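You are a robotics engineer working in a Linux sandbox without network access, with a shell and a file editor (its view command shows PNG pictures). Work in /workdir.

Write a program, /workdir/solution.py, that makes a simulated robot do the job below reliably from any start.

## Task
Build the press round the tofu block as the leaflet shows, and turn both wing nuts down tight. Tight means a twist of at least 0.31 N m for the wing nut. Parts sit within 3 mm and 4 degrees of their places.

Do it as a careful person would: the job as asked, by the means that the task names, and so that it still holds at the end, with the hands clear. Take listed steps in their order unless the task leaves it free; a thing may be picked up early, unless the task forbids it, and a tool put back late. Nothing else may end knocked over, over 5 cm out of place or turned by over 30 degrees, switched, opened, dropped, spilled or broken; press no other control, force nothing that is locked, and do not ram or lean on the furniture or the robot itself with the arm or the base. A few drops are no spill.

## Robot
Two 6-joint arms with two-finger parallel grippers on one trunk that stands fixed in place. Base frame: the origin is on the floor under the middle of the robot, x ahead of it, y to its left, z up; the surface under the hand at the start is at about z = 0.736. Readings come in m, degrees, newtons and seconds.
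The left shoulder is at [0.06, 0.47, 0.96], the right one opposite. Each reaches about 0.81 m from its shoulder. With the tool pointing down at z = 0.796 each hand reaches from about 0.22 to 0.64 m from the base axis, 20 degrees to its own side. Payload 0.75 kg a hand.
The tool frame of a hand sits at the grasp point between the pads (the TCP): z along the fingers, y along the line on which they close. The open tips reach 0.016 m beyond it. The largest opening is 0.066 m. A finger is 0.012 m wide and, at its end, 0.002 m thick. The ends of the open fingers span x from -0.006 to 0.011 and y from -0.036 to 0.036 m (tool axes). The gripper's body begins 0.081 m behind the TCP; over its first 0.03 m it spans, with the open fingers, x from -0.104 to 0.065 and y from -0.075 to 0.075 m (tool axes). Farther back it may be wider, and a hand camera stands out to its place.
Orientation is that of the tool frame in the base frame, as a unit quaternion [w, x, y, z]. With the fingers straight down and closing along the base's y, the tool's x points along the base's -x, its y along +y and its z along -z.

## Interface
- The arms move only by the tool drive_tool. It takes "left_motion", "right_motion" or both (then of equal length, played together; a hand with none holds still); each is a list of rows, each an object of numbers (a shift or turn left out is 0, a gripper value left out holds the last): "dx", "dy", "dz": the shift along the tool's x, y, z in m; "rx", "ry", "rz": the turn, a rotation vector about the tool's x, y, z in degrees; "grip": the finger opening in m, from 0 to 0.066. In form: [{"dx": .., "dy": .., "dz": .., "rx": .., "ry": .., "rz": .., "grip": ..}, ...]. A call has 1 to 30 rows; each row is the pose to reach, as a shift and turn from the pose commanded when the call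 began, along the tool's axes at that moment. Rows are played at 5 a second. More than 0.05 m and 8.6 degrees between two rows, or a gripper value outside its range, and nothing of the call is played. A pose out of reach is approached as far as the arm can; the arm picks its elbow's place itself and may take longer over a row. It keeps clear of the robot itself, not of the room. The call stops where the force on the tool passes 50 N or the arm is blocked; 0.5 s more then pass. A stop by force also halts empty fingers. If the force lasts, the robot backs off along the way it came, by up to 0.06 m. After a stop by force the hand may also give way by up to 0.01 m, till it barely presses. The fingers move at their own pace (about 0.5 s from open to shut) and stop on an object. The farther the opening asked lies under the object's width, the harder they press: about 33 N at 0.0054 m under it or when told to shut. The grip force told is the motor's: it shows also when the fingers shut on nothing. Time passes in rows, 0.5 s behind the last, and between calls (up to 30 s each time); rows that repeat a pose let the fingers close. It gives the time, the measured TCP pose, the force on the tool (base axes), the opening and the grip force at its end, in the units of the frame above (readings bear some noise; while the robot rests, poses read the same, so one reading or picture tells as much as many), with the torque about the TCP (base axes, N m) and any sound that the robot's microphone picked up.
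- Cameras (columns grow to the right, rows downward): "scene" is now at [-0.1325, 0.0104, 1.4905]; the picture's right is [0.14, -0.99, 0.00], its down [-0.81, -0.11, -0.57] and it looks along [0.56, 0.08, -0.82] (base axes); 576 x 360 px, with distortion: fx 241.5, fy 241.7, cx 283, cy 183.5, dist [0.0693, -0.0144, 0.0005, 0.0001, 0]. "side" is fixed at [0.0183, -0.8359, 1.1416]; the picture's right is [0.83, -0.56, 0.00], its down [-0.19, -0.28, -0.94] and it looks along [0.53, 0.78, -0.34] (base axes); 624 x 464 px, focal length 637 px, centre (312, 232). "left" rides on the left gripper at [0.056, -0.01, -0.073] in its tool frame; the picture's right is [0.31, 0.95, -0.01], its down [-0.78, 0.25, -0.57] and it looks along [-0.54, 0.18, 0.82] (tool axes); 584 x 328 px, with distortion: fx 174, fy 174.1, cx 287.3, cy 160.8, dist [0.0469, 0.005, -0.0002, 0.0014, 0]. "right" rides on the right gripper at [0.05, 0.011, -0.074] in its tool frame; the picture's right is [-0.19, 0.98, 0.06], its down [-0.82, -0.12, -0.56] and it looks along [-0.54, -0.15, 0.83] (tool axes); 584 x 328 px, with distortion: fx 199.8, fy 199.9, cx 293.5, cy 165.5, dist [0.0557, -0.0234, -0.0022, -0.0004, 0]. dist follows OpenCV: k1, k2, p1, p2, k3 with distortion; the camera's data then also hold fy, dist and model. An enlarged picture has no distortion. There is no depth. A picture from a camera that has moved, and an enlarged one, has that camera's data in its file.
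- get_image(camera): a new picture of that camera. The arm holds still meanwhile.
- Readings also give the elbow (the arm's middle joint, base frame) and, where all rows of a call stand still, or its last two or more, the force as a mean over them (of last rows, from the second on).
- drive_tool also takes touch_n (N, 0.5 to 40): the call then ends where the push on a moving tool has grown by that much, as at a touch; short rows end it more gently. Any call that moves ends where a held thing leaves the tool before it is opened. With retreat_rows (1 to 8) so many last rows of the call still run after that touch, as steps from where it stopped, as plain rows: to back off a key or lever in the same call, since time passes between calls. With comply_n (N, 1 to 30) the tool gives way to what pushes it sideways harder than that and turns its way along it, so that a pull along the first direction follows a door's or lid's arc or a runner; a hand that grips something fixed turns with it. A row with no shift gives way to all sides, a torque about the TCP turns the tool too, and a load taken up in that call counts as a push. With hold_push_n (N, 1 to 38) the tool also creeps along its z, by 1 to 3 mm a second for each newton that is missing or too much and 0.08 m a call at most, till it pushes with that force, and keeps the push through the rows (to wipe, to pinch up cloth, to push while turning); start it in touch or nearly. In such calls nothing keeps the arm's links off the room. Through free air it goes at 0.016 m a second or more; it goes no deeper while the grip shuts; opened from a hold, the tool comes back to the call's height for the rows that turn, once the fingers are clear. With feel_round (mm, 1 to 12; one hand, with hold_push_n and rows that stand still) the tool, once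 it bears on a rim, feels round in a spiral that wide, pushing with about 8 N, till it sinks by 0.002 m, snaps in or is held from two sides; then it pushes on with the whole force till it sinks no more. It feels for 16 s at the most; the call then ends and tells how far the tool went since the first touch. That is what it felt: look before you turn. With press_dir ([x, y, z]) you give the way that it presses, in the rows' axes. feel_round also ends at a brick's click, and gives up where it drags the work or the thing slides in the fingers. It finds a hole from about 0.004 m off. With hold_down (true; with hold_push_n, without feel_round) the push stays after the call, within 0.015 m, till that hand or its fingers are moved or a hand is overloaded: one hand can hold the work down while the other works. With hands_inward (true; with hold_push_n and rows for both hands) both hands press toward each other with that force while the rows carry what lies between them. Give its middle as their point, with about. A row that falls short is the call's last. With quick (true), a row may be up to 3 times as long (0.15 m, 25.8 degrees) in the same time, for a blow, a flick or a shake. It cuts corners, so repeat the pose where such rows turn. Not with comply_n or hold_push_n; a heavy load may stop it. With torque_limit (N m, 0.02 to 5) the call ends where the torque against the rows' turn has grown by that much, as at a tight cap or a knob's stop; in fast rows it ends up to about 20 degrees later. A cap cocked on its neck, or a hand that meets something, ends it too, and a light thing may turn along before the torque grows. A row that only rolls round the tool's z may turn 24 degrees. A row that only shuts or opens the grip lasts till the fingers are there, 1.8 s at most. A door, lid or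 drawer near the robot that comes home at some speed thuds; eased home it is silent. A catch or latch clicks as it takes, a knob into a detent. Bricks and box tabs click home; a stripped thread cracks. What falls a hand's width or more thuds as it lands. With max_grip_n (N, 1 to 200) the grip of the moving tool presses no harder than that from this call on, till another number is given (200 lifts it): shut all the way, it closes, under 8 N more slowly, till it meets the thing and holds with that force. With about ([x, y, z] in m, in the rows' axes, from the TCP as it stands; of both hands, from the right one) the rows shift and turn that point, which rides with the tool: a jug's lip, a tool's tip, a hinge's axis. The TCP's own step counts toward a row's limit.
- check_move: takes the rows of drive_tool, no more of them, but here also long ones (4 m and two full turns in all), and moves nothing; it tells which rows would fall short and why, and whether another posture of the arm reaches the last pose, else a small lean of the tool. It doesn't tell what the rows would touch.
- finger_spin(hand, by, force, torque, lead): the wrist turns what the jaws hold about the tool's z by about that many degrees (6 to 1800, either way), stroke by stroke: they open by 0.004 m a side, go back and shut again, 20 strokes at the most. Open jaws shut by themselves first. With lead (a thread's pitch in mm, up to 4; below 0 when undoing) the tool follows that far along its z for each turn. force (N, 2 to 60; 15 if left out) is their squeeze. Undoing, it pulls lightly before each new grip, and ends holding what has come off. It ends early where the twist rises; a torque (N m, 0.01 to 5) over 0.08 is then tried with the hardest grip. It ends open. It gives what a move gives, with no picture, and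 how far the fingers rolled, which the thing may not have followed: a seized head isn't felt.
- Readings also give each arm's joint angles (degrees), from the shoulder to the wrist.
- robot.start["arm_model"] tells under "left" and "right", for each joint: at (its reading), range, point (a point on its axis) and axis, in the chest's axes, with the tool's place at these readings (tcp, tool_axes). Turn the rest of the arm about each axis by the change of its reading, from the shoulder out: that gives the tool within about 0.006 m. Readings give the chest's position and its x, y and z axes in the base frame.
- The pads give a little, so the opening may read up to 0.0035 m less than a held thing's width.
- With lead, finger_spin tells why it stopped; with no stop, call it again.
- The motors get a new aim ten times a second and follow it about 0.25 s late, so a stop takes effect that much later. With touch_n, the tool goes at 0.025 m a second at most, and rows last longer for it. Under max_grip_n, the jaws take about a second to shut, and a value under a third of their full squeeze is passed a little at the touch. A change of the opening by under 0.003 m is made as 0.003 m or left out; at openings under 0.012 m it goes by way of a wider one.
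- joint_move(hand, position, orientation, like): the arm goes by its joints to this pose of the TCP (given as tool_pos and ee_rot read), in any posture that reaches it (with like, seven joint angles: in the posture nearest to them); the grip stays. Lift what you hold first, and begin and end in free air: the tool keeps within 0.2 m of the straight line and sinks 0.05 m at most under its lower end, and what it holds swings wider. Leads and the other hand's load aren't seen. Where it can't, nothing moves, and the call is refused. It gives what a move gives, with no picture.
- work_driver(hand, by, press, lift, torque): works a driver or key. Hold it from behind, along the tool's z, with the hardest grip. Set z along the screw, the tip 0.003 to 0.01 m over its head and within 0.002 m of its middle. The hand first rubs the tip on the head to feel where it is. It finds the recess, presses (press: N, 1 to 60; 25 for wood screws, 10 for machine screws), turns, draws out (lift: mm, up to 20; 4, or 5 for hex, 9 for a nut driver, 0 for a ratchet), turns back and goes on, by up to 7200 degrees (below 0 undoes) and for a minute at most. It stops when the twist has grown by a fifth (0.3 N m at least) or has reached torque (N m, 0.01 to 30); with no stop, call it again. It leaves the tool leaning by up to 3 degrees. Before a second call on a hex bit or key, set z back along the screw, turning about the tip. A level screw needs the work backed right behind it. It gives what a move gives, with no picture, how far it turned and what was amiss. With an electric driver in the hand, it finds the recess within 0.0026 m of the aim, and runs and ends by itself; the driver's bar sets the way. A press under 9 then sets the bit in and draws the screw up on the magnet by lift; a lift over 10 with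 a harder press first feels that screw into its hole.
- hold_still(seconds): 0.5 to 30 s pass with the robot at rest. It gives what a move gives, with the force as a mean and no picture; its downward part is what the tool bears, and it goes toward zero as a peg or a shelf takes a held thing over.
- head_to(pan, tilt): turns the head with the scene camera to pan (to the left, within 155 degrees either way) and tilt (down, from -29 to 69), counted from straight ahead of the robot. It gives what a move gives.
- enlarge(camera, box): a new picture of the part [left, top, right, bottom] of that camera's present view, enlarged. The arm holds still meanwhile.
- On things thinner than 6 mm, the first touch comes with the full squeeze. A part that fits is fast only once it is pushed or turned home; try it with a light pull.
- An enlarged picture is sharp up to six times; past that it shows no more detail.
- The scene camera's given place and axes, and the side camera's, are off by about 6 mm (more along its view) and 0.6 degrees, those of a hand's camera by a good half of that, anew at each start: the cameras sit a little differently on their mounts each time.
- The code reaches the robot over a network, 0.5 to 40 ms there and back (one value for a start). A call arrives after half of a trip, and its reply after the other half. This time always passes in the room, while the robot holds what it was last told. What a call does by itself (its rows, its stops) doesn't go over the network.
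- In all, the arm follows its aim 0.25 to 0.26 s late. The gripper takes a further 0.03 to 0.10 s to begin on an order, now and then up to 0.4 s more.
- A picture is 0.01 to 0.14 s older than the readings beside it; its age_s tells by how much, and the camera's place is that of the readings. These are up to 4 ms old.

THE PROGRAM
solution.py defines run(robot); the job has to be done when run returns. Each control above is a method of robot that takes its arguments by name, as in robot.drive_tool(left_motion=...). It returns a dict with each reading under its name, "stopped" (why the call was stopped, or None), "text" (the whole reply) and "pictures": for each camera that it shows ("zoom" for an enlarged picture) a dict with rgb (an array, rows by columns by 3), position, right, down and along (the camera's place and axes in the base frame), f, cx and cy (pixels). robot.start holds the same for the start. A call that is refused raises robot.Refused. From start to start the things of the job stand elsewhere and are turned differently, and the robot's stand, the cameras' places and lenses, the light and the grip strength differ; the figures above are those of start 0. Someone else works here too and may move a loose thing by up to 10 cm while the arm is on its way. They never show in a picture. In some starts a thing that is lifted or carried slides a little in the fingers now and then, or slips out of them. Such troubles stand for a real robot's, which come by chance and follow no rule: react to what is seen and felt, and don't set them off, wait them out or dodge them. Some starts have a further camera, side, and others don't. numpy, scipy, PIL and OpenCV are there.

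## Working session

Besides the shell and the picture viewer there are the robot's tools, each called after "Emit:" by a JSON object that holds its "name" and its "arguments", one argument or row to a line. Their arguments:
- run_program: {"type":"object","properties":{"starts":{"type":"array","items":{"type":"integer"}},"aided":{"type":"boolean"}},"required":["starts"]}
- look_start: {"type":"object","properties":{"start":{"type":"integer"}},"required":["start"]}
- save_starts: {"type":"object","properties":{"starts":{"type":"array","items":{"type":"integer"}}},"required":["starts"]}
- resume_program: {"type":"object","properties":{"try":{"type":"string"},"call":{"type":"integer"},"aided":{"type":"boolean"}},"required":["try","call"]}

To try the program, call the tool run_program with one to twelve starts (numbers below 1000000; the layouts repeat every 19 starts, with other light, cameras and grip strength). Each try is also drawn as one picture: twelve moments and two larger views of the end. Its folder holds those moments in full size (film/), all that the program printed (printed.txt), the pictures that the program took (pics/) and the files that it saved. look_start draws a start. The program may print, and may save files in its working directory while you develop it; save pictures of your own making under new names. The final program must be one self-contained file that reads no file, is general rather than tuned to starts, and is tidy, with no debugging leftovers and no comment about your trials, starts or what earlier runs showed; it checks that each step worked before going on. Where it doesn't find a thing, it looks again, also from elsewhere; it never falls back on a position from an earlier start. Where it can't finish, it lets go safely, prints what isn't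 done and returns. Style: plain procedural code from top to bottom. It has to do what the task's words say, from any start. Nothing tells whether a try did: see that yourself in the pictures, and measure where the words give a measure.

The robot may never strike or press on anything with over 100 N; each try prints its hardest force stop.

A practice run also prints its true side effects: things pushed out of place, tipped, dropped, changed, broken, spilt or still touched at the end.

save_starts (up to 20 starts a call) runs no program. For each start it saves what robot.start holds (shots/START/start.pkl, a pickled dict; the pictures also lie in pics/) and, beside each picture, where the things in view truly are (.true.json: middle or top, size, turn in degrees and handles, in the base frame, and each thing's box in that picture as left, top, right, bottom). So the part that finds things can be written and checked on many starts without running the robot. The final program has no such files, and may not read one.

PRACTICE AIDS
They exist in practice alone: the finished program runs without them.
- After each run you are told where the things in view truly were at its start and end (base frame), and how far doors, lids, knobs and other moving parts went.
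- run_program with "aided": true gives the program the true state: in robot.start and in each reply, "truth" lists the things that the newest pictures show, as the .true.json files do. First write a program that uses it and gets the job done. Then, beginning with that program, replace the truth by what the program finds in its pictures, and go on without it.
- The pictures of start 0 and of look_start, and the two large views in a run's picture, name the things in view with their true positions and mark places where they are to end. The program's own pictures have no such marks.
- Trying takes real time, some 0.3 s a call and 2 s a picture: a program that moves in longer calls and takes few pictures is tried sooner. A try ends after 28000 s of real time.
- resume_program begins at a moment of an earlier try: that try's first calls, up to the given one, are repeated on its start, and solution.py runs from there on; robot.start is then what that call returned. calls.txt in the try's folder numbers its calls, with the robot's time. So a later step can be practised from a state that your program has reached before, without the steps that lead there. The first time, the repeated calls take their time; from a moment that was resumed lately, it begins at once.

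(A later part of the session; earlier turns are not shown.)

Emit:
{"name": "run_program", "arguments": {
  "starts": [0,6,23,1,62,57,58,59,60,61,64,65],
  "aided": true
}}

```text
start 0: the program ran to its end; ended at 2070 s after 1404 calls; force stops 0; side effects: none; picture: runs/030_start0/film.png
truly, at the start (base frame, m): press base middle [0.459, -0.061, 0.808], turned -88.0 degrees; tofu block middle [0.627, -0.06, 0.761], turned 99.0 degrees; narrow side board middle [0.411, 0.181, 0.747], turned -97.0 degrees; narrow side board middle [0.48, 0.214, 0.747], turned -110.0 degrees; wide end board middle [0.433, -0.247, 0.757], turned 7.0 degrees; wide end board middle [0.39, -0.29, 0.757], turned -25.0 degrees; wide side board middle [0.57, 0.168, 0.757], turned -94.0 degrees; wide side board middle [0.616, 0.169, 0.757], turned -90.0 degrees; narrow end board middle [0.426, -0.342, 0.747], turned 5.0 degrees; narrow end board middle [0.474, -0.399, 0.747], turned -6.0 degrees; pressing plate middle [0.624, -0.236, 0.754], turned -63.0 degrees; cross bar middle [0.69, 0.232, 0.746], turned -107.0 degrees; press collar middle [0.517, 0.362, 0.742], turned -59.0 degrees; press collar middle [0.544, 0.313, 0.742], turned -84.0 degrees; wing nut middle [0.487, -0.465, 0.747], turned -88.0 degrees; wing nut middle [0.627, -0.422, 0.747], turned -55.0 degrees
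truly, at the end (base frame, m): press base middle [0.355, -0.025, 0.808], turned -93.0 degrees; tofu block middle [0.354, -0.025, 0.784], turned 86.0 degrees; narrow side board middle [0.319, -0.023, 0.769], turned 87.0 degrees; narrow side board middle [0.391, -0.027, 0.769], turned -93.0 degrees; wide end board middle [0.352, -0.095, 0.78], turned 177.0 degrees; wide end board middle [0.359, 0.044, 0.78], turned -3.0 degrees; wide side board middle [0.319, -0.024, 0.8], turned -93.0 degrees; wide side board middle [0.391, -0.028, 0.8], turned -93.0 degrees; narrow end board middle [0.351, -0.095, 0.811], turned -3.0 degrees; narrow end board middle [0.358, 0.044, 0.811], turned 177.0 degrees; pressing plate middle [0.354, -0.024, 0.822], turned -93.0 degrees; cross bar middle [0.355, -0.023, 0.849], turned -93.0 degrees; press collar middle [0.361, 0.083, 0.863], turned 11.0 degrees; press collar middle [0.348, -0.13, 0.863], turned -52.0 degrees; wing nut middle [0.349, -0.131, 0.879], turned 174.0 degrees; wing nut middle [0.361, 0.082, 0.879], turned 6.0 degrees
solution.py:1561: RuntimeWarning: invalid value encountered in multiply
  balanced=balanced, width=width * size + 0 * cost, depth=depth * size, cost=cost)
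   TRUE yaw -93.0 t 1.0 ns 0.3 ns 0.3 we 1.2 we 0.5 ws 1.1 ws 1.3 ne 1.1 ne 0.6 p 1.4 b 2.0 c 2.0 c 1.8 n 0.4 n 1.0
built 15 real 2710 Not done: the collar is 13 mm off its place, the nut is 24 mm off its

start 6: the program ran to its end; ended at 1207 s after 673 calls; force stops 0; side effects: none; picture: runs/030_start6/film.png
truly, at the start (base frame, m): press base middle [0.492, -0.068, 0.813], turned -80.0 degrees; tofu block middle [0.644, -0.077, 0.768], turned 92.0 degrees; narrow side board middle [0.442, 0.191, 0.754], turned -94.0 degrees; narrow side board middle [0.483, 0.218, 0.754], turned -99.0 degrees; wide end board middle [0.514, -0.218, 0.764], turned 3.0 degrees; wide end board middle [0.474, -0.263, 0.764], turned -23.0 degrees; wide side board middle [0.57, 0.241, 0.764], turned -98.0 degrees; wide side board middle [0.63, 0.201, 0.764], turned -87.0 degrees; narrow end board middle [0.511, -0.34, 0.754], turned -13.0 degrees; narrow end board middle [0.5, -0.404, 0.754], turned -3.0 degrees; pressing plate middle [0.638, -0.274, 0.761], turned -71.0 degrees; cross bar middle [0.699, 0.21, 0.753], turned -80.0 degrees; press collar middle [0.499, 0.366, 0.749], turned -82.0 degrees; press collar middle [0.57, 0.376, 0.749], turned -82.0 degrees; wing nut middle [0.647, -0.468, 0.754], turned -97.0 degrees; wing nut middle [0.575, -0.435, 0.754], turned -98.0 degrees
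truly, at the end (base frame, m): press base middle [0.351, -0.035, 0.813], turned -91.0 degrees; tofu block middle [0.351, -0.036, 0.79], turned 89.0 degrees; narrow side board middle [0.393, -0.036, 0.772], turned 89.0 degrees; narrow side board middle [0.315, -0.034, 0.776], turned -91.0 degrees; wide end board middle [0.514, -0.218, 0.764], turned 3.0 degrees; wide end board middle [0.341, -0.185, 0.764], turned -1.0 degrees; wide side board middle [0.57, 0.241, 0.764], turned -98.0 degrees; wide side board middle [0.63, 0.201, 0.764], turned -87.0 degrees; narrow end board middle [0.511, -0.34, 0.754], turned -13.0 degrees; narrow end board middle [0.5, -0.404, 0.754], turned -3.0 degrees; pressing plate middle [0.638, -0.274, 0.761], turned -71.0 degrees; cross bar middle [0.699, 0.21, 0.753], turned -80.0 degrees; press collar middle [0.499, 0.366, 0.749], turned -82.0 degrees; press collar middle [0.57, 0.376, 0.749], turned -82.0 degrees; wing nut middle [0.647, -0.468, 0.754], turned -97.0 degrees; wing nut middle [0.575, -0.435, 0.754], turned -98.0 degrees
solution.py:1561: RuntimeWarning: invalid value encountered in multiply
  balanced=balanced, width=width * size + 0 * cost, depth=depth * size, cost=cost)
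   TRUE yaw -91.0 t 1.0 ns !(0.3 7.2 0.1 0) ns 1.2
built 2 real 1413 Trouble: the wide end does not go into its place. Trouble: the narrow side has left its place. Trouble: the narrow side is not where it was. Trouble: the narrow side is not where it was. Trouble: no narrow side is found where a hand can take it. Trouble: no narrow side is found where a hand can take it. Not done: narrow side, wide end, wide side, narrow end, plate, bar, co

start 23: the program ran to its end; ended at 2330 s after 1720 calls; force stops 0; side effects: none; picture: runs/030_start23/film.png
truly, at the start (base frame, m): press base middle [0.491, -0.061, 0.813], turned -93.0 degrees; tofu block middle [0.642, -0.031, 0.765], turned 88.0 degrees; narrow side board middle [0.466, 0.24, 0.751], turned -112.0 degrees; narrow side board middle [0.513, 0.211, 0.751], turned -95.0 degrees; wide end board middle [0.564, -0.236, 0.761], turned 4.0 degrees; wide end board middle [0.568, -0.28, 0.761], turned 6.0 degrees; wide side board middle [0.568, 0.262, 0.761], turned -84.0 degrees; wide side board middle [0.631, 0.193, 0.761], turned -78.0 degrees; narrow end board middle [0.552, -0.323, 0.751], turned -2.0 degrees; narrow end board middle [0.489, -0.382, 0.751], turned -48.0 degrees; pressing plate middle [0.738, -0.262, 0.758], turned -89.0 degrees; cross bar middle [0.687, 0.246, 0.75], turned -89.0 degrees; press collar middle [0.643, 0.396, 0.745], turned -65.0 degrees; press collar middle [0.485, 0.42, 0.745], turned -80.0 degrees; wing nut middle [0.57, -0.41, 0.751], turned -38.0 degrees; wing nut middle [0.671, -0.285, 0.751], turned -39.0 degrees
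truly, at the end (base frame, m): press base middle [0.352, -0.024, 0.813], turned -92.0 degrees; tofu block middle [0.352, -0.024, 0.788], turned 88.0 degrees; narrow side board middle [0.39, -0.025, 0.774], turned -92.0 degrees; narrow side board middle [0.316, -0.023, 0.774], turned -92.0 degrees; wide end board middle [0.351, -0.094, 0.784], turned 178.0 degrees; wide end board middle [0.355, 0.047, 0.784], turned -2.0 degrees; wide side board middle [0.316, -0.022, 0.805], turned -92.0 degrees; wide side board middle [0.39, -0.025, 0.805], turned -92.0 degrees; narrow end board middle [0.355, 0.047, 0.816], turned -2.0 degrees; narrow end board middle [0.35, -0.094, 0.816], turned -2.0 degrees; pressing plate middle [0.352, -0.022, 0.826], turned -92.0 degrees; cross bar middle [0.352, -0.023, 0.853], turned -92.0 degrees; press collar middle [0.347, -0.132, 0.868], turned -46.0 degrees; press collar middle [0.356, 0.085, 0.868], turned -94.0 degrees; wing nut middle [0.348, -0.133, 0.884], turned 86.0 degrees; wing nut middle [0.356, 0.084, 0.884], turned -145.0 degrees
solution.py:1561: RuntimeWarning: invalid value encountered in multiply
  balanced=balanced, width=width * size + 0 * cost, depth=depth * size, cost=cost)
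   TRUE yaw -92.0 t 0.4 ns 1.2 ns 0.9 we 1.6 we 0.7 ws 1.1 ws 1.2 ne 1.0 ne 1.0 p !(-2.0 -0.1 -1.5 0) b !(-1.0 -0.0 -2.3 0) c 1.8 c !(-0.6 0.2 -2.3 -0) n 1.9 n 1.9
built 15 real 3193 Trouble: the nut is not where it was. Trouble: stopped in row 4 (left hand): the held thing left the tool; t Not done: the collar is 14 mm off its place, the nut is 16 mm off its

start 1: the program ran to its end; ended at 2609 s after 1806 calls; force stops 0; side effects: none; picture: runs/030_start1/film.png
truly, at the start (base frame, m): press base middle [0.482, -0.063, 0.823], turned -101.0 degrees; tofu block middle [0.67, -0.082, 0.774], turned 102.0 degrees; narrow side board middle [0.451, 0.187, 0.759], turned -87.0 degrees; narrow side board middle [0.527, 0.252, 0.759], turned -100.0 degrees; wide end board middle [0.526, -0.24, 0.77], turned 2.0 degrees; wide end board middle [0.466, -0.296, 0.77], turned -13.0 degrees; wide side board middle [0.583, 0.189, 0.77], turned -97.0 degrees; wide side board middle [0.638, 0.149, 0.77], turned -90.0 degrees; narrow end board middle [0.516, -0.34, 0.759], turned 10.0 degrees; narrow end board middle [0.614, -0.387, 0.759], turned -6.0 degrees; pressing plate middle [0.646, -0.292, 0.766], turned -105.0 degrees; cross bar middle [0.721, 0.155, 0.758], turned -95.0 degrees; press collar middle [0.642, 0.281, 0.753], turned -95.0 degrees; press collar middle [0.728, 0.327, 0.753], turned -49.0 degrees; wing nut middle [0.702, -0.362, 0.759], turned -64.0 degrees; wing nut middle [0.614, -0.439, 0.759], turned -96.0 degrees
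truly, at the end (base frame, m): press base middle [0.347, -0.027, 0.823], turned -95.0 degrees; tofu block middle [0.347, -0.025, 0.797], turned 86.0 degrees; narrow side board middle [0.309, -0.023, 0.783], turned 85.0 degrees; narrow side board middle [0.385, -0.029, 0.783], turned 85.0 degrees; wide end board middle [0.341, -0.098, 0.793], turned 175.0 degrees; wide end board middle [0.352, 0.046, 0.793], turned -4.0 degrees; wide side board middle [0.309, -0.023, 0.815], turned -94.0 degrees; wide side board middle [0.384, -0.029, 0.815], turned -94.0 degrees; narrow end board middle [0.352, 0.047, 0.826], turned 176.0 degrees; narrow end board middle [0.341, -0.098, 0.826], turned 176.0 degrees; pressing plate middle [0.345, -0.024, 0.836], turned -94.0 degrees; cross bar middle [0.348, -0.026, 0.864], turned -95.0 degrees; press collar middle [0.356, 0.085, 0.879], turned -65.0 degrees; press collar middle [0.338, -0.137, 0.879], turned -143.0 degrees; wing nut middle [0.357, 0.084, 0.895], turned 63.0 degrees; wing nut middle [0.337, -0.138, 0.895], turned 43.0 degrees
solution.py:1561: RuntimeWarning: invalid value encountered in multiply
  balanced=balanced, width=width * size + 0 * cost, depth=depth * size, cost=cost)
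   TRUE yaw -95.0 t 2.3 ns 0.8 ns 1.4 we 1.2 we 1.6 ws 0.9 ws 1.5 ne !(-1.8 -1.5 0.0 1) ne 1.1 p !(-2.8 -2.3 -2.3 1) b !(-1.1 0.9 -2.0 0) c !(-1.1 -0.8 -2.5 0) c !(-0.9 0.6 -2.5 -0) n !(-0.2 0.3 -2.3 -0) n !(0.2 -0.3 -2.3 -0)
built 15 real 3351 Trouble: stopped in row 5 (left hand): the held thing left the tool; t Trouble: the narrow side has been moved. Trouble: stopped in row 8 (right hand): the held thing left the tool;  Trouble: stopped in row 5 (left hand): the held thing left the tool; t Not done: the plate is 5 mm off its place, the collar is 13 mm off its

start 62: the program ran to its end; ended at 2002 s after 1401 calls; force stops 0; side effects: none; picture: runs/030_start62/film.png
truly, at the start (base frame, m): press base middle [0.457, -0.027, 0.807], turned -102.0 degrees; tofu block middle [0.629, -0.053, 0.761], turned 79.0 degrees; narrow side board middle [0.449, 0.251, 0.748], turned -90.0 degrees; narrow side board middle [0.5, 0.235, 0.748], turned -97.0 degrees; wide end board middle [0.418, -0.238, 0.758], turned 8.0 degrees; wide end board middle [0.562, -0.209, 0.758], turned 35.0 degrees; wide side board middle [0.564, 0.235, 0.758], turned -93.0 degrees; wide side board middle [0.617, 0.265, 0.758], turned -96.0 degrees; narrow end board middle [0.62, -0.274, 0.748], turned 52.0 degrees; narrow end board middle [0.435, -0.308, 0.748], turned -41.0 degrees; pressing plate middle [0.719, -0.206, 0.755], turned -66.0 degrees; cross bar middle [0.676, 0.197, 0.747], turned -92.0 degrees; press collar middle [0.629, 0.376, 0.742], turned -103.0 degrees; press collar middle [0.526, 0.378, 0.742], turned -56.0 degrees; wing nut middle [0.55, -0.43, 0.748], turned -32.0 degrees; wing nut middle [0.764, -0.367, 0.748], turned -60.0 degrees
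truly, at the end (base frame, m): press base middle [0.353, -0.026, 0.807], turned -95.0 degrees; tofu block middle [0.353, -0.026, 0.783], turned 86.0 degrees; narrow side board middle [0.318, -0.023, 0.77], turned 86.0 degrees; narrow side board middle [0.389, -0.029, 0.77], turned -94.0 degrees; wide end board middle [0.359, 0.041, 0.78], turned -5.0 degrees; wide end board middle [0.349, -0.094, 0.78], turned 175.0 degrees; wide side board middle [0.318, -0.023, 0.8], turned 86.0 degrees; wide side board middle [0.389, -0.029, 0.8], turned -94.0 degrees; narrow end board middle [0.349, -0.094, 0.81], turned 176.0 degrees; narrow end board middle [0.359, 0.041, 0.81], turned -4.0 degrees; pressing plate middle [0.352, -0.025, 0.82], turned -94.0 degrees; cross bar middle [0.353, -0.025, 0.846], turned -95.0 degrees; press collar middle [0.344, -0.13, 0.86], turned -68.0 degrees; press collar middle [0.361, 0.078, 0.86], turned 5.0 degrees; wing nut middle [0.344, -0.13, 0.875], turned -94.0 degrees; wing nut middle [0.362, 0.078, 0.875], turned 143.0 degrees
solution.py:1561: RuntimeWarning: invalid value encountered in multiply
  balanced=balanced, width=width * size + 0 * cost, depth=depth * size, cost=cost)
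   TRUE yaw -95.0 t 0.3 ns 0.8 ns 1.1 we 0.9 we 2.1 ws 0.6 ws 0.9 ne 2.0 ne 0.6 p 1.6 b 1.5 c 1.4 c 1.7 n 1.5 n 1.5
built 15 real 2558 Not done: the collar is 13 mm off its place, the nut is 17 mm off its

start 57: the program ran to its end; ended at 1920 s after 1305 calls; force stops 0; side effects: none; picture: runs/030_start57/film.png
truly, at the start (base frame, m): press base middle [0.459, -0.061, 0.808], turned -88.0 degrees; tofu block middle [0.627, -0.06, 0.761], turned 99.0 degrees; narrow side board middle [0.411, 0.181, 0.747], turned -97.0 degrees; narrow side board middle [0.48, 0.213, 0.747], turned -110.0 degrees; wide end board middle [0.433, -0.247, 0.757], turned 7.0 degrees; wide end board middle [0.39, -0.29, 0.757], turned -25.0 degrees; wide side board middle [0.57, 0.168, 0.757], turned -94.0 degrees; wide side board middle [0.616, 0.169, 0.757], turned -90.0 degrees; narrow end board middle [0.426, -0.342, 0.747], turned 5.0 degrees; narrow end board middle [0.474, -0.399, 0.747], turned -6.0 degrees; pressing plate middle [0.624, -0.236, 0.754], turned -63.0 degrees; cross bar middle [0.69, 0.232, 0.746], turned -107.0 degrees; press collar middle [0.517, 0.362, 0.742], turned -59.0 degrees; press collar middle [0.544, 0.313, 0.742], turned -84.0 degrees; wing nut middle [0.487, -0.465, 0.747], turned -88.0 degrees; wing nut middle [0.627, -0.422, 0.747], turned -55.0 degrees
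truly, at the end (base frame, m): press base middle [0.353, -0.042, 0.808], turned -91.0 degrees; tofu block middle [0.353, -0.041, 0.784], turned 88.0 degrees; narrow side board middle [0.317, -0.042, 0.769], turned 89.0 degrees; narrow side board middle [0.39, -0.044, 0.769], turned 89.0 degrees; wide end board middle [0.352, -0.111, 0.78], turned 179.0 degrees; wide end board middle [0.355, 0.027, 0.78], turned -1.0 degrees; wide side board middle [0.317, -0.041, 0.8], turned -91.0 degrees; wide side board middle [0.389, -0.043, 0.8], turned -91.0 degrees; narrow end board middle [0.352, -0.111, 0.811], turned -1.0 degrees; narrow end board middle [0.355, 0.028, 0.811], turned 179.0 degrees; pressing plate middle [0.353, -0.04, 0.822], turned -91.0 degrees; cross bar middle [0.352, -0.041, 0.849], turned -91.0 degrees; press collar middle [0.355, 0.064, 0.863], turned 30.0 degrees; press collar middle [0.35, -0.148, 0.863], turned -62.0 degrees; wing nut middle [0.35, -0.149, 0.879], turned 62.0 degrees; wing nut middle [0.355, 0.064, 0.879], turned -52.0 degrees
solution.py:1561: RuntimeWarning: invalid value encountered in multiply
  balanced=balanced, width=width * size + 0 * cost, depth=depth * size, cost=cost)
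   TRUE yaw -91.0 t 1.0 ns 0.7 ns 1.7 we 0.4 we 0.9 ws 0.8 ws 0.8 ne 0.3 ne 1.3 p 2.0 b 1.4 c 0.5 c 1.2 n 1.5 n 0.2
built 15 real 2535 Not done: the collar is 13 mm off its place, the nut is 8 mm off its p

start 58: the program ran to its end; ended at 2708 s after 1836 calls; force stops 0; side effects: none; picture: runs/030_start58/film.png
truly, at the start (base frame, m): press base middle [0.482, -0.063, 0.823], turned -101.0 degrees; tofu block middle [0.67, -0.082, 0.774], turned 102.0 degrees; narrow side board middle [0.451, 0.187, 0.759], turned -87.0 degrees; narrow side board middle [0.527, 0.252, 0.759], turned -100.0 degrees; wide end board middle [0.526, -0.24, 0.77], turned 2.0 degrees; wide end board middle [0.466, -0.296, 0.77], turned -13.0 degrees; wide side board middle [0.583, 0.189, 0.77], turned -97.0 degrees; wide side board middle [0.638, 0.149, 0.77], turned -90.0 degrees; narrow end board middle [0.516, -0.34, 0.759], turned 10.0 degrees; narrow end board middle [0.614, -0.387, 0.759], turned -6.0 degrees; pressing plate middle [0.646, -0.292, 0.766], turned -105.0 degrees; cross bar middle [0.721, 0.155, 0.758], turned -95.0 degrees; press collar middle [0.642, 0.281, 0.753], turned -95.0 degrees; press collar middle [0.728, 0.327, 0.753], turned -49.0 degrees; wing nut middle [0.702, -0.362, 0.759], turned -64.0 degrees; wing nut middle [0.614, -0.439, 0.759], turned -96.0 degrees
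truly, at the end (base frame, m): press base middle [0.337, -0.045, 0.823], turned -95.0 degrees; tofu block middle [0.337, -0.042, 0.797], turned -95.0 degrees; narrow side board middle [0.375, -0.048, 0.783], turned -95.0 degrees; narrow side board middle [0.3, -0.042, 0.783], turned -95.0 degrees; wide end board middle [0.331, -0.117, 0.793], turned 175.0 degrees; wide end board middle [0.344, 0.027, 0.793], turned 175.0 degrees; wide side board middle [0.3, -0.041, 0.815], turned -95.0 degrees; wide side board middle [0.375, -0.048, 0.815], turned -95.0 degrees; narrow end board middle [0.345, 0.028, 0.826], turned 175.0 degrees; narrow end board middle [0.331, -0.117, 0.826], turned -5.0 degrees; pressing plate middle [0.339, -0.043, 0.836], turned -95.0 degrees; cross bar middle [0.337, -0.044, 0.864], turned -95.0 degrees; press collar middle [0.346, 0.066, 0.879], turned -6.0 degrees; press collar middle [0.326, -0.155, 0.879], turned -119.0 degrees; wing nut middle [0.347, 0.066, 0.895], turned 124.0 degrees; wing nut middle [0.327, -0.156, 0.895], turned 96.0 degrees
solution.py:1561: RuntimeWarning: invalid value encountered in multiply
  balanced=balanced, width=width * size + 0 * cost, depth=depth * size, cost=cost)
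   TRUE yaw -95.0 t !(-3.0 -0.3 -1.0 0) ns 0.6 ns 0.7 we 0.4 we 0.8 ws 1.0 ws 0.6 ne 2.0 ne 0.4 p !(-2.2 1.8 -2.1 0) b 2.0 c 1.4 c 1.9 n 2.0 n 2.0
built 15 real 3516 Trouble: the fingers did not get round the tofu. Trouble: the wide side sits badly in the fingers. Trouble: the fingers did not get round the wide side. Trouble: the bar has shifted. Trouble: the nut does not go into its place. Not done: the nut is 4 mm off its place, the nut is 13 mm off its plac

start 59: the program ran to its end; ended at 1932 s after 1133 calls; force stops 0; side effects: none; picture: runs/030_start59/film.png
truly, at the start (base frame, m): press base middle [0.456, -0.023, 0.799], turned -90.0 degrees; tofu block middle [0.61, -0.089, 0.756], turned 83.0 degrees; narrow side board middle [0.397, 0.241, 0.743], turned -80.0 degrees; narrow side board middle [0.499, 0.255, 0.743], turned -100.0 degrees; wide end board middle [0.379, -0.238, 0.752], turned -19.0 degrees; wide end board middle [0.491, -0.262, 0.752], turned 12.0 degrees; wide side board middle [0.57, 0.228, 0.752], turned -77.0 degrees; wide side board middle [0.633, 0.193, 0.752], turned -93.0 degrees; narrow end board middle [0.497, -0.348, 0.743], turned -9.0 degrees; narrow end board middle [0.37, -0.39, 0.743], turned 21.0 degrees; pressing plate middle [0.618, -0.271, 0.749], turned -92.0 degrees; cross bar middle [0.667, 0.14, 0.742], turned -96.0 degrees; press collar middle [0.486, 0.398, 0.738], turned -73.0 degrees; press collar middle [0.675, 0.36, 0.738], turned -86.0 degrees; wing nut middle [0.47, -0.447, 0.743], turned -65.0 degrees; wing nut middle [0.753, -0.348, 0.743], turned -31.0 degrees
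truly, at the end (base frame, m): press base middle [0.347, -0.037, 0.799], turned -91.0 degrees; tofu block middle [0.347, -0.037, 0.777], turned 90.0 degrees; narrow side board middle [0.382, -0.038, 0.764], turned 89.0 degrees; narrow side board middle [0.314, -0.037, 0.764], turned -91.0 degrees; wide end board middle [0.347, -0.102, 0.773], turned 179.0 degrees; wide end board middle [0.348, 0.027, 0.773], turned 180.0 degrees; wide side board middle [0.314, -0.037, 0.793], turned -91.0 degrees; wide side board middle [0.381, -0.038, 0.793], turned -91.0 degrees; narrow end board middle [0.348, 0.027, 0.802], turned 0.0 degrees; narrow end board middle [0.347, -0.102, 0.802], turned 0.0 degrees; pressing plate middle [0.348, -0.037, 0.813], turned -91.0 degrees; cross bar middle [0.347, -0.038, 0.838], turned -90.0 degrees; press collar middle [0.347, 0.062, 0.851], turned -15.0 degrees; press collar middle [0.346, -0.136, 0.851], turned -75.0 degrees; wing nut middle [0.346, -0.136, 0.871], turned 154.0 degrees; wing nut middle [0.757, -0.31, 0.741], turned 12.0 degrees
solution.py:1561: RuntimeWarning: invalid value encountered in multiply
  balanced=balanced, width=width * size + 0 * cost, depth=depth * size, cost=cost)
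   TRUE yaw -91.0 t 0.0 ns 1.4 ns 0.9 we 1.3 we 0.5 ws 1.0 ws 0.7 ne 0.6 ne 1.3 p 1.1 b 1.0 c 1.8 c 0.9 n !(-0.0 0.7 4.9 0)
built 14 real 2173 Trouble: no nut is found where a hand can take it. Trouble: no nut is found where a hand can take it. Trouble: no nut is found where a hand can take it. Trouble: no nut is found where a hand can take it. Trouble: no nut is found where a hand can take it. Trouble: no nut is found where a hand can take it. Not done: nut, dish, tightening, the nut is 18 mm off its place, the d

start 60: the program ran to its end; ended at 2148 s after 1632 calls; force stops 0; side effects: none; picture: runs/030_start60/film.png
truly, at the start (base frame, m): press base middle [0.497, 0.027, 0.818], turned -94.0 degrees; tofu block middle [0.661, 0.044, 0.772], turned -98.0 degrees; narrow side board middle [0.38, 0.29, 0.758], turned -133.0 degrees; narrow side board middle [0.496, 0.261, 0.758], turned -65.0 degrees; wide end board middle [0.472, -0.18, 0.768], turned 16.0 degrees; wide end board middle [0.542, -0.22, 0.768], turned 3.0 degrees; wide side board middle [0.551, 0.288, 0.768], turned -78.0 degrees; wide side board middle [0.598, 0.251, 0.768], turned -86.0 degrees; narrow end board middle [0.521, -0.27, 0.758], turned 18.0 degrees; narrow end board middle [0.445, -0.324, 0.758], turned -7.0 degrees; pressing plate middle [0.708, -0.195, 0.765], turned -100.0 degrees; cross bar middle [0.687, 0.328, 0.757], turned -98.0 degrees; press collar middle [0.531, 0.491, 0.753], turned -78.0 degrees; press collar middle [0.447, 0.453, 0.753], turned -108.0 degrees; wing nut middle [0.562, -0.353, 0.758], turned -30.0 degrees; wing nut middle [0.69, -0.345, 0.758], turned -39.0 degrees
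truly, at the end (base frame, m): press base middle [0.348, -0.028, 0.818], turned -92.0 degrees; tofu block middle [0.35, -0.029, 0.795], turned -92.0 degrees; narrow side board middle [0.314, -0.027, 0.78], turned -92.0 degrees; narrow side board middle [0.385, -0.03, 0.78], turned -92.0 degrees; wide end board middle [0.352, 0.04, 0.791], turned 178.0 degrees; wide end board middle [0.347, -0.097, 0.791], turned 178.0 degrees; wide side board middle [0.314, -0.027, 0.811], turned 88.0 degrees; wide side board middle [0.386, -0.029, 0.811], turned -92.0 degrees; narrow end board middle [0.353, 0.041, 0.821], turned -2.0 degrees; narrow end board middle [0.347, -0.097, 0.821], turned -2.0 degrees; pressing plate middle [0.351, -0.027, 0.833], turned -92.0 degrees; cross bar middle [0.348, -0.027, 0.859], turned -92.0 degrees; press collar middle [0.343, -0.133, 0.874], turned -63.0 degrees; press collar middle [0.352, 0.078, 0.874], turned -69.0 degrees; wing nut middle [0.344, -0.134, 0.889], turned -19.0 degrees; wing nut middle [0.352, 0.078, 0.889], turned 54.0 degrees
solution.py:1561: RuntimeWarning: invalid value encountered in multiply
  balanced=balanced, width=width * size + 0 * cost, depth=depth * size, cost=cost)
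   TRUE yaw -92.0 t !(0.9 2.0 -0.8 0) ns 2.1 ns 1.4 we 1.9 we 1.5 ws 2.0 ws 2.0 ne !(-0.2 2.6 -0.8 0) ne 1.6 p !(-1.1 3.0 -0.9 0) b 1.3 c 1.6 c 0.5 n 0.8 n 0.8
built 15 real 2809 Not done: the plate is 4 mm off its place, the nut is 21 mm off its pl

start 61: the program ran to its end; ended at 2234 s after 1598 calls; force stops 0; side effects: none; picture: runs/030_start61/film.png
truly, at the start (base frame, m): press base middle [0.491, -0.061, 0.813], turned -93.0 degrees; tofu block middle [0.642, -0.031, 0.765], turned 88.0 degrees; narrow side board middle [0.466, 0.24, 0.751], turned -112.0 degrees; narrow side board middle [0.513, 0.21, 0.751], turned -95.0 degrees; wide end board middle [0.564, -0.236, 0.761], turned 4.0 degrees; wide end board middle [0.568, -0.28, 0.761], turned 6.0 degrees; wide side board middle [0.568, 0.262, 0.761], turned -84.0 degrees; wide side board middle [0.631, 0.193, 0.761], turned -78.0 degrees; narrow end board middle [0.552, -0.323, 0.751], turned -2.0 degrees; narrow end board middle [0.489, -0.383, 0.751], turned -48.0 degrees; pressing plate middle [0.737, -0.262, 0.758], turned -89.0 degrees; cross bar middle [0.687, 0.246, 0.75], turned -89.0 degrees; press collar middle [0.643, 0.395, 0.745], turned -65.0 degrees; press collar middle [0.485, 0.42, 0.745], turned -80.0 degrees; wing nut middle [0.57, -0.411, 0.751], turned -38.0 degrees; wing nut middle [0.671, -0.285, 0.751], turned -39.0 degrees
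truly, at the end (base frame, m): press base middle [0.342, -0.024, 0.813], turned -90.0 degrees; tofu block middle [0.343, -0.025, 0.789], turned 90.0 degrees; narrow side board middle [0.306, -0.024, 0.774], turned 90.0 degrees; narrow side board middle [0.38, -0.024, 0.774], turned -90.0 degrees; wide end board middle [0.343, 0.047, 0.784], turned 0.0 degrees; wide end board middle [0.343, -0.095, 0.784], turned 180.0 degrees; wide side board middle [0.306, -0.024, 0.805], turned -90.0 degrees; wide side board middle [0.38, -0.025, 0.805], turned -90.0 degrees; narrow end board middle [0.344, 0.046, 0.816], turned 0.0 degrees; narrow end board middle [0.343, -0.096, 0.816], turned 0.0 degrees; pressing plate middle [0.344, -0.026, 0.828], turned -90.0 degrees; cross bar middle [0.343, -0.024, 0.855], turned -91.0 degrees; press collar middle [0.341, -0.133, 0.87], turned -59.0 degrees; press collar middle [0.343, 0.084, 0.87], turned 15.0 degrees; wing nut middle [0.341, -0.132, 0.885], turned -19.0 degrees; wing nut middle [0.343, 0.085, 0.885], turned 38.0 degrees
solution.py:1561: RuntimeWarning: invalid value encountered in multiply
  balanced=balanced, width=width * size + 0 * cost, depth=depth * size, cost=cost)
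   TRUE yaw -90.0 t 1.5 ns 1.0 ns 1.1 we 1.1 we 1.1 ws 1.0 ws 1.5 ne 2.2 ne 1.7 p !(2.0 2.0 0.3 0) b 1.1 c 1.2 c 1.3 n 1.2 n 1.0
built 15 real 2716 Trouble: the narrow end is not where it was. Not done: the plate is 4 mm off its place, the nut is 21 mm off its pl

start 64: the program ran to its end; ended at 2044 s after 1396 calls; force stops 0; side effects: none; picture: runs/030_start64/film.png
truly, at the start (base frame, m): press base middle [0.473, -0.073, 0.821], turned -100.0 degrees; tofu block middle [0.612, -0.112, 0.774], turned 95.0 degrees; narrow side board middle [0.436, 0.186, 0.76], turned -99.0 degrees; narrow side board middle [0.495, 0.2, 0.76], turned -97.0 degrees; wide end board middle [0.421, -0.241, 0.77], turned 6.0 degrees; wide end board middle [0.402, -0.306, 0.77], turned 1.0 degrees; wide side board middle [0.592, 0.159, 0.77], turned -87.0 degrees; wide side board middle [0.641, 0.218, 0.77], turned -103.0 degrees; narrow end board middle [0.526, -0.349, 0.76], turned -6.0 degrees; narrow end board middle [0.473, -0.385, 0.76], turned -18.0 degrees; pressing plate middle [0.634, -0.302, 0.767], turned -76.0 degrees; cross bar middle [0.701, 0.199, 0.759], turned -99.0 degrees; press collar middle [0.472, 0.353, 0.755], turned -101.0 degrees; press collar middle [0.57, 0.356, 0.755], turned -139.0 degrees; wing nut middle [0.587, -0.478, 0.76], turned -12.0 degrees; wing nut middle [0.644, -0.465, 0.76], turned -103.0 degrees
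truly, at the end (base frame, m): press base middle [0.35, -0.028, 0.821], turned -93.0 degrees; tofu block middle [0.351, -0.03, 0.797], turned 88.0 degrees; narrow side board middle [0.314, -0.027, 0.782], turned 87.0 degrees; narrow side board middle [0.387, -0.031, 0.782], turned -93.0 degrees; wide end board middle [0.354, 0.04, 0.793], turned 177.0 degrees; wide end board middle [0.347, -0.098, 0.793], turned 177.0 degrees; wide side board middle [0.387, -0.031, 0.814], turned -93.0 degrees; wide side board middle [0.315, -0.027, 0.814], turned -93.0 degrees; narrow end board middle [0.354, 0.041, 0.824], turned -3.0 degrees; narrow end board middle [0.348, -0.098, 0.824], turned -3.0 degrees; pressing plate middle [0.351, -0.03, 0.835], turned 87.0 degrees; cross bar middle [0.349, -0.03, 0.862], turned -93.0 degrees; press collar middle [0.355, 0.077, 0.876], turned -111.0 degrees; press collar middle [0.345, -0.135, 0.876], turned -106.0 degrees; wing nut middle [0.344, -0.135, 0.892], turned 0.0 degrees; wing nut middle [0.355, 0.078, 0.892], turned 178.0 degrees
solution.py:1561: RuntimeWarning: invalid value encountered in multiply
  balanced=balanced, width=width * size + 0 * cost, depth=depth * size, cost=cost)
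   TRUE yaw -93.0 t 2.2 ns 0.9 ns 1.4 we 1.3 we 1.0 ws 1.5 ws 1.6 ne 0.9 ne 2.0 p !(1.9 1.1 0.7 0) b 2.3 c 1.6 c 0.8 n 0.8 n 0.9
built 15 real 2476 Trouble: the fingers did not get round the bar. Not done: the collar is 13 mm off its place, the nut is 24 mm off its

start 65: the program ran to its end; ended at 1984 s after 1349 calls; force stops 0; side effects: none; picture: runs/030_start65/film.png
truly, at the start (base frame, m): press base middle [0.545, -0.009, 0.8], turned -105.0 degrees; tofu block middle [0.671, -0.089, 0.755], turned -92.0 degrees; narrow side board middle [0.426, 0.132, 0.741], turned -86.0 degrees; narrow side board middle [0.527, 0.234, 0.741], turned -97.0 degrees; wide end board middle [0.505, -0.188, 0.751], turned 21.0 degrees; wide end board middle [0.496, -0.27, 0.751], turned 41.0 degrees; wide side board middle [0.581, 0.231, 0.751], turned -101.0 degrees; wide side board middle [0.636, 0.224, 0.751], turned -90.0 degrees; narrow end board middle [0.509, -0.355, 0.741], turned -15.0 degrees; narrow end board middle [0.551, -0.439, 0.741], turned -6.0 degrees; pressing plate middle [0.676, -0.277, 0.748], turned -48.0 degrees; cross bar middle [0.702, 0.211, 0.74], turned -84.0 degrees; press collar middle [0.571, 0.357, 0.736], turned -44.0 degrees; press collar middle [0.524, 0.392, 0.736], turned -72.0 degrees; wing nut middle [0.727, -0.431, 0.741], turned -76.0 degrees; wing nut middle [0.655, -0.441, 0.741], turned -82.0 degrees
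truly, at the end (base frame, m): press base middle [0.35, -0.021, 0.8], turned -95.0 degrees; tofu block middle [0.35, -0.021, 0.777], turned -95.0 degrees; narrow side board middle [0.315, -0.018, 0.763], turned 85.0 degrees; narrow side board middle [0.385, -0.025, 0.763], turned -95.0 degrees; wide end board middle [0.356, 0.045, 0.773], turned -6.0 degrees; wide end board middle [0.344, -0.088, 0.773], turned 174.0 degrees; wide side board middle [0.315, -0.018, 0.793], turned -95.0 degrees; wide side board middle [0.385, -0.025, 0.793], turned -95.0 degrees; narrow end board middle [0.344, -0.088, 0.803], turned -6.0 degrees; narrow end board middle [0.356, 0.046, 0.803], turned -5.0 degrees; pressing plate middle [0.351, -0.021, 0.814], turned 85.0 degrees; cross bar middle [0.35, -0.02, 0.84], turned -95.0 degrees; press collar middle [0.341, -0.124, 0.854], turned -19.0 degrees; press collar middle [0.359, 0.082, 0.854], turned -167.0 degrees; wing nut middle [0.359, 0.082, 0.869], turned 140.0 degrees; wing nut middle [0.34, -0.124, 0.869], turned 147.0 degrees
solution.py:1561: RuntimeWarning: invalid value encountered in multiply
  balanced=balanced, width=width * size + 0 * cost, depth=depth * size, cost=cost)
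   TRUE yaw -95.0 t 0.0 ns 0.2 ns 1.0 we 0.6 we 0.4 ws 0.2 ws 1.0 ne 0.4 ne 0.4 p 1.0 b 1.0 c 0.6 c 0.6 n 0.6 n 1.2
built 15 real 2366 Not done: the collar is 13 mm off its place, the nut is 17 mm off its
```

```bash
cd /workdir; cat tr.py; for s in 1 58 60 61; do echo == $s; grep -E "TRUE|PLACED (tofu|plate|bar)|ADJUST|Trouble" runs/030_start$s/out.txt | sed -e 's/  */ /g' | cut -c1-150 | head -40; done
```

```text
# tr.py run_start name... : offsets of things in the base frame over time (printed at changes)
import sys,numpy as np
from dev import loadlog
L=loadlog('runs/'+sys.argv[1])
for name in sys.argv[2:]:
    last=None; print(name,end=': '); W=[]
    for n,kw,r in L:
        T=r.get('truth') or []; b=[t for t in T if t['name']=='press base']; t=[t for t in T if name in t['name']]
        if not(b and t and r['pictures']): continue
        b=b[0]; t=t[0]; a=np.radians(b['yaw']); d=(np.array(t['centre'])-b['centre'])*1e3; d=np.array([d[0]*np.cos(a)+d[1]*np.sin(a),-d[0]*np.sin(a)+d[1]*np.cos(a),(t['foot_top_z'][0]-b['foot_top_z'][0])*1e3])
        if np.abs(d[:2]).max()>8: continue
        W=(W+[d])[-3:]; m=np.median(W,0)
        if last is None or np.abs(m-last).max()>.9: print('%d(%.0f %.0f %.0f)'%(r['n'],*m),end=' '); last=m
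    print()
== 1
 TRUE yaw -101.0
 TRUE yaw -91.0
 PLACED tofu [ 1. -0.3 -0.1 -0.2 -0.5 0.2]
 TRUE yaw -91.0 t 1.0
Trouble: stopped in row 5 (left hand): the held thing left the tool; the commanded pose is now the measured one.
 TRUE yaw -91.0 t 1.0 ns !(-0.7 2.2 0.2 0)
ADJUST narrow side 0.8 right at [86. -0. 14.] tilt -0 lean -12 w12 o20
Trouble: the narrow side has been moved.
 TRUE yaw -91.0 t 1.0 ns 0.5 ns 1.4
 TRUE yaw -91.0 t 1.0 ns 0.7 ns 0.5 we 0.7
 TRUE yaw -91.0 t 1.0 ns 0.5 ns 0.7 we 0.5 we 1.0
 TRUE yaw -91.0 t 1.0 ns 1.1 ns 1.4 we 1.3 we 0.9 ws 1.1
 TRUE yaw -91.0 t 1.0 ns 1.1 ns 0.7 we 1.3 we 0.9 ws 1.1 ws 1.3
 TRUE yaw -91.0 t 1.0 ns 1.1 ns 0.5 we 0.7 we 0.9 ws 1.1 ws 0.5 ne 1.4
 TRUE yaw -91.0 t 1.0 ns 1.1 ns 1.3 we 0.7 we 0.9 ws 0.9 ws 1.3 ne 1.8 ne 0.7
Trouble: stopped in row 8 (right hand): the held thing left the tool; the commanded pose is now the measured one.
 PLACED plate [ 0.2 0. -0.1 0.4 0.5 -0. ]
 TRUE yaw -91.0 t 1.0 ns 1.1 ns 0.5 we 0.7 we 0.9 ws 0.9 ws 1.3 ne 1.0 ne 0.7 p 1.0
 PLACED bar [ 0.4 -1.1 0.4 -0.3 0. 0.1]
 TRUE yaw -91.0 t 1.0 ns 1.1 ns 1.3 we 0.7 we 0.9 ws 0.9 ws 1.3 ne 1.0 ne 0.7 p 1.0 b 1.4
 TRUE yaw -91.0 t 1.0 ns 1.1 ns 1.3 we 0.7 we 0.9 ws 0.9 ws 1.3 ne 1.0 ne 0.7 p 1.0 b 1.4 c 0.6
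 TRUE yaw -91.0 t 1.0 ns 1.1 ns 1.3 we 0.7 we 0.9 ws 0.9 ws 1.3 ne 1.0 ne 0.7 p 1.0 b 1.4 c 1.2 c 1.1
 TRUE yaw -91.0 t 0.1 ns 0.7 ns 0.9 we 1.0 we 0.5 ws 0.5 ws 0.5 ne 0.5 ne 0.8 p 1.0 b 0.0 c 0.6 c 0.6 n !(-0.2 -1.1 7.7 0)
Trouble: stopped in row 5 (left hand): the held thing left the tool; the commanded pose is now the measured one.
 TRUE yaw -92.0 t 1.0 ns 1.3 ns 0.9 we 0.6 we 1.7 ws 1.3 ws 2.3 ne !(-0.6 -2.5 0.0 1) ne 0.6 p 2.3 b 1.4 c 1.6 c 1.0 n !(0.2 -0.9 7.7 -0) n !(0.8 0.9 
 TRUE yaw -92.0 t 1.0 ns 1.3 ns 0.9 we 0.6 we 1.7 ws 1.3 ws 2.3 ne !(-0.6 -2.5 0.0 1) ne 0.6 p 2.3 b 1.4 c 1.6 c 1.0 n !(0.2 -0.9 7.7 -0) n !(0.8 0.9 
 TRUE yaw -95.0 t 2.3 ns 0.8 ns 1.4 we 1.2 we 1.6 ws 0.9 ws 1.5 ne !(-1.8 -1.5 0.0 1) ne 1.1 p !(-2.8 -2.3 -2.3 1) b !(-1.1 0.9 -2.0 0) c !(-1.1 -0.8 
 TRUE yaw -95.0 t 2.3 ns 0.8 ns 1.4 we 1.2 we 1.6 ws 0.9 ws 1.5 ne !(-1.8 -1.5 0.0 1) ne 1.1 p !(-2.8 -2.3 -2.3 1) b !(-1.1 0.9 -2.0 0) c !(-1.1 -0.8 
built 15 real 3351 Trouble: stopped in row 5 (left hand): the held thing left the tool; t Trouble: the narrow side has been moved. Trouble: stopped in
== 58
 TRUE yaw -101.0
 TRUE yaw -91.0
Trouble: the fingers did not get round the tofu.
 PLACED tofu [ 0.2 -0.5 0. 0.1 -1.5 0.1]
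 TRUE yaw -91.0 t 1.0
 TRUE yaw -91.0 t 1.0 ns 0.8
ADJUST narrow side 0.8 right at [-86. 0. 13.] tilt 0 lean 12 w12 o20
 TRUE yaw -91.0 t 1.0 ns 1.0 ns 0.5
 TRUE yaw -91.0 t 1.0 ns 1.0 ns 1.4 we 0.4
 TRUE yaw -91.0 t 1.0 ns 0.5 ns 0.5 we 0.4 we 0.9
 TRUE yaw -91.0 t 1.0 ns 0.8 ns 0.8 we 0.4 we 0.9 ws 0.5
Trouble: the wide side sits badly in the fingers.
Trouble: the fingers did not get round the wide side.
 TRUE yaw -91.0 t 1.0 ns 0.8 ns 0.8 we 0.4 we 1.1 ws 0.8 ws 1.4
 TRUE yaw -91.0 t 1.0 ns 0.8 ns 0.8 we 0.4 we 1.1 ws 1.0 ws 0.8 ne 0.4
 TRUE yaw -91.0 t 1.0 ns 0.5 ns 1.0 we 0.9 we 0.4 ws 0.8 ws 0.5 ne 0.8 ne 0.9
 PLACED plate [0.7 0. 0.1 0.4 0.6 0.2]
 TRUE yaw -91.0 t 1.0 ns 0.5 ns 1.0 we 0.9 we 0.4 ws 0.8 ws 0.5 ne 0.8 ne 0.9 p 1.0
Trouble: the bar has shifted.
 PLACED bar [-0.4 -0.1 0.8 -0.7 -1.4 -0.1]
 TRUE yaw -91.0 t 1.0 ns 0.5 ns 1.0 we 0.9 we 0.4 ws 0.8 ws 0.5 ne 0.8 ne 0.9 p 1.4 b 0.2
 TRUE yaw -91.0 t 1.0 ns 0.5 ns 1.0 we 0.9 we 0.4 ws 0.8 ws 0.5 ne 0.8 ne 0.9 p 1.4 b 0.2 c 1.3
 TRUE yaw -91.0 t 1.0 ns 0.5 ns 1.0 we 0.9 we 0.4 ws 0.8 ws 0.5 ne 0.8 ne 0.9 p 1.4 b 1.0 c 0.8 c 1.3
Trouble: the nut does not go into its place.
 TRUE yaw -95.0 t 2.2 ns 0.6 ns 0.7 we 0.4 we 0.4 ws 0.7 ws 1.4 ne 1.1 ne 1.3 p 2.2 b 1.0 c 1.9 c 1.2 n !(0.5 -0.3 8.1 0)
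 TRUE yaw -95.0 t 1.4 ns 0.6 ns 1.4 we 1.1 we 0.4 ws 0.7 ws 0.6 ne 0.4 ne 1.3 p 1.4 b 1.0 c 1.2 c 1.2 n !(-0.4 -0.7 8.1 -0) n !(0.4 0.7 8.1 0)
 TRUE yaw -95.0 t 1.4 ns 0.6 ns 1.4 we 1.1 we 0.4 ws 0.7 ws 0.6 ne 0.4 ne 1.3 p 1.4 b 1.0 c 1.2 c 1.2 n !(-0.4 -0.7 8.1 -0) n !(0.4 0.7 8.1 0)
 TRUE yaw -95.0 t !(-3.0 -0.3 -1.0 0) ns 0.6 ns 0.7 we 0.4 we 0.8 ws 1.0 ws 0.6 ne 2.0 ne 0.4 p !(-2.2 1.8 -2.1 0) b 2.0 c 1.4 c 1.9 n 2.0 n 2.0
 TRUE yaw -95.0 t !(-3.0 -0.3 -1.0 0) ns 0.6 ns 0.7 we 0.4 we 0.8 ws 1.0 ws 0.6 ne 2.0 ne 0.4 p !(-2.2 1.8 -2.1 0) b 2.0 c 1.4 c 1.9 n 2.0 n 2.0
built 15 real 3516 Trouble: the fingers did not get round the tofu. Trouble: the wide side sits badly in the fingers. Trouble: the fingers did not get
== 60
 TRUE yaw -94.0
 TRUE yaw -91.0
 PLACED tofu [-0.1 -0.7 -0.1 0.1 -0.5 -0.3]
 TRUE yaw -91.0 t 1.6
 TRUE yaw -91.0 t 1.6 ns 1.2
 TRUE yaw -91.0 t 1.6 ns 0.9 ns 1.2
 TRUE yaw -91.0 t 1.6 ns 0.9 ns 0.7 we 0.7
 TRUE yaw -91.0 t 1.6 ns 1.3 ns 1.2 we !(1.0 -2.2 -0.6 0) we 0.7
 TRUE yaw -91.0 t 1.6 ns 0.9 ns 0.7 we 1.6 we 0.7 ws 1.6
 TRUE yaw -91.0 t 1.6 ns 0.9 ns 0.7 we 1.6 we 1.3 ws 0.7 ws 1.4
 TRUE yaw -91.0 t 1.6 ns 0.9 ns 1.5 we 1.6 we 1.3 ws 0.7 ws 0.4 ne 1.6
 TRUE yaw -91.0 t 1.6 ns 0.9 ns 0.7 we 1.1 we 0.7 ws 0.7 ws 0.4 ne 1.2 ne 1.1
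 PLACED plate [ 0.2 1.3 0.1 -0.1 0.7 -0.4]
 TRUE yaw -91.0 t 1.6 ns 0.9 ns 0.7 we 1.1 we 0.7 ws 0.7 ws 0.4 ne 1.2 ne 1.6 p 1.3
 PLACED bar [-1.2 1.4 0. -0. 0.1 0. ]
 TRUE yaw -91.0 t 1.6 ns 0.9 ns 0.7 we 1.1 we 0.7 ws 0.7 ws 0.4 ne 1.2 ne 1.6 p 1.3 b 1.7
 TRUE yaw -91.0 t 1.6 ns 0.9 ns 0.7 we 1.1 we 0.7 ws 0.7 ws 0.4 ne 0.8 ne 1.6 p 1.3 b 1.7 c 0.9
 TRUE yaw -91.0 t 1.3 ns 0.7 ns 0.9 we 0.7 we 1.1 ws 0.4 ws 0.7 ne 0.8 ne 1.1 p 2.2 b !(-2.0 -1.0 -0.9 0) c 2.0 c 1.4
 TRUE yaw -91.0 t 1.6 ns 0.9 ns 1.2 we 1.1 we 1.0 ws 0.7 ws 0.4 ne 0.8 ne 1.1 p 1.3 b 1.3 c 1.2 c 1.3 n !(0.0 -0.1 7.3 0)
 TRUE yaw -91.0 t 1.6 ns 0.9 ns 1.2 we 1.1 we 1.0 ws 0.7 ws 0.4 ne 0.8 ne 1.1 p 1.3 b 1.3 c 1.2 c 1.1 n !(0.0 -0.1 7.3 0) n !(-0.0 0.1 8.3 -0)
 TRUE yaw -91.0 t 1.6 ns 0.9 ns 1.2 we 1.1 we 1.0 ws 0.7 ws 0.4 ne 0.8 ne 1.1 p 1.3 b 1.3 c 1.2 c 1.1 n !(0.0 -0.1 7.3 0) n !(-0.0 0.1 8.3 -0)
 TRUE yaw -92.0 t !(0.9 2.0 -0.8 0) ns 2.1 ns 1.4 we 1.9 we 1.5 ws 2.0 ws 2.0 ne !(-0.2 2.6 -0.8 0) ne 1.6 p !(-1.1 3.0 -0.9 0) b 1.3 c 1.6 c 0.5 n 0.
 TRUE yaw -92.0 t !(0.9 2.0 -0.8 0) ns 2.1 ns 1.4 we 1.9 we 1.5 ws 2.0 ws 2.0 ne !(-0.2 2.6 -0.8 0) ne 1.6 p !(-1.1 3.0 -0.9 0) b 1.3 c 1.6 c 0.5 n 0.
== 61
 TRUE yaw -93.0
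 TRUE yaw -91.0
 PLACED tofu [-0.2 0.4 -0.4 -0.2 -1.4 0. ]
 TRUE yaw -91.0 t 1.1
 TRUE yaw -91.0 t 1.1 ns 1.7
ADJUST narrow side 0.8 right at [-84. 0. 13.] tilt 0 lean 12 w12 o20
ADJUST narrow side 0.8 right at [-84. 0. 13.] tilt 0 lean 12 w12 o20
 TRUE yaw -90.0 t 2.1 ns 1.5 ns 0.2
ADJUST tofu 0.4 right at [ 0. 0. 19.] tilt 0 lean 0 w53 o66
 PLACED tofu [ 0.6 -0.4 -0.1 -0.3 0.2 -0.2]
ADJUST narrow side 0.8 right at [-84. 0. 13.] tilt 0 lean 12 w12 o20
 TRUE yaw -90.0 t 1.1 ns 1.0 ns 1.0 we 0.7
 TRUE yaw -90.0 t 1.1 ns 0.2 ns 0.2 we 0.4 we 1.1
 TRUE yaw -90.0 t 1.1 ns 2.3 ns 1.0 we 1.1 we 2.1 ws !(-2.0 -2.1 -0.3 0)
 TRUE yaw -90.0 t 1.1 ns 1.5 ns 1.4 we 1.1 we 1.1 ws 1.5 ws 1.4
Trouble: the narrow end is not where it was.
 TRUE yaw -90.0 t 1.1 ns 1.5 ns 1.4 we 1.1 we 1.1 ws 1.1 ws 1.0 ne 1.4
 TRUE yaw -90.0 t 1.1 ns 1.1 ns 1.0 we 0.4 we 1.1 ws 0.3 ws 0.3 ne 0.6 ne 1.1
 PLACED plate [ 0.4 0. -0.3 0.4 0.4 -0.4]
 TRUE yaw -90.0 t 0.6 ns 1.1 ns 1.0 we 0.4 we 1.1 ws 0.3 ws 0.3 ne 0.6 ne 1.2 p 0.3
 PLACED bar [-1.4 1.5 0.1 -0.1 -0.7 -0.2]
 TRUE yaw -90.0 t 1.1 ns 0.2 ns 0.2 we 0.4 we 1.2 ws 1.1 ws 0.3 ne 1.2 ne 0.8 p 1.1 b 2.3
 TRUE yaw -90.0 t 0.6 ns 1.1 ns 1.4 we 0.4 we 1.2 ws 1.1 ws 1.1 ne 0.6 ne 0.8 p 0.3 b 2.3 c 0.8
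 TRUE yaw -90.0 t 1.1 ns 1.5 ns 1.0 we 0.7 we 1.1 ws 0.3 ws 0.3 ne 0.9 ne 0.5 p 1.1 b 2.1 c 1.1 c 1.8
 TRUE yaw -90.0 t 1.5 ns 0.2 ns 0.2 we 1.1 we 0.4 ws 1.0 ws 1.1 ne 1.4 ne 1.1 p 1.5 b 1.5 c 0.8 c 1.1 n !(0.3 0.0 6.9 0)
 TRUE yaw -90.0 t 1.1 ns 0.2 ns 0.2 we 0.4 we 1.1 ws 1.0 ws 1.1 ne 1.2 ne 1.1 p 2.3 b 1.5 c 0.8 c 0.5 n !(-0.7 0.0 6.9 0) n !(-0.3 0.0 5.9 -0)
 TRUE yaw -90.0 t 1.1 ns 0.2 ns 0.2 we 0.4 we 1.1 ws 1.0 ws 1.1 ne 1.2 ne 1.1 p 2.3 b 1.5 c 0.8 c 0.5 n !(-0.7 0.0 6.9 0) n !(-0.3 0.0 5.9 -0)
 TRUE yaw -90.0 t 1.5 ns 1.0 ns 1.1 we 1.1 we 1.1 ws 1.0 ws 1.5 ne 2.2 ne 1.7 p !(2.0 2.0 0.3 0) b 1.1 c 1.2 c 1.3 n 1.2 n 1.0
 TRUE yaw -90.0 t 1.5 ns 1.0 ns 1.1 we 1.1 we 1.1 ws 1.0 ws 1.5 ne 2.2 ne 1.7 p !(2.0 2.0 0.3 0) b 1.1 c 1.2 c 1.3 n 1.2 n 1.0
built 15 real 2716 Trouble: the narrow end is not where it was. Not done: the plate is 4 mm off its place, the nut is 21 mm off its pl
```

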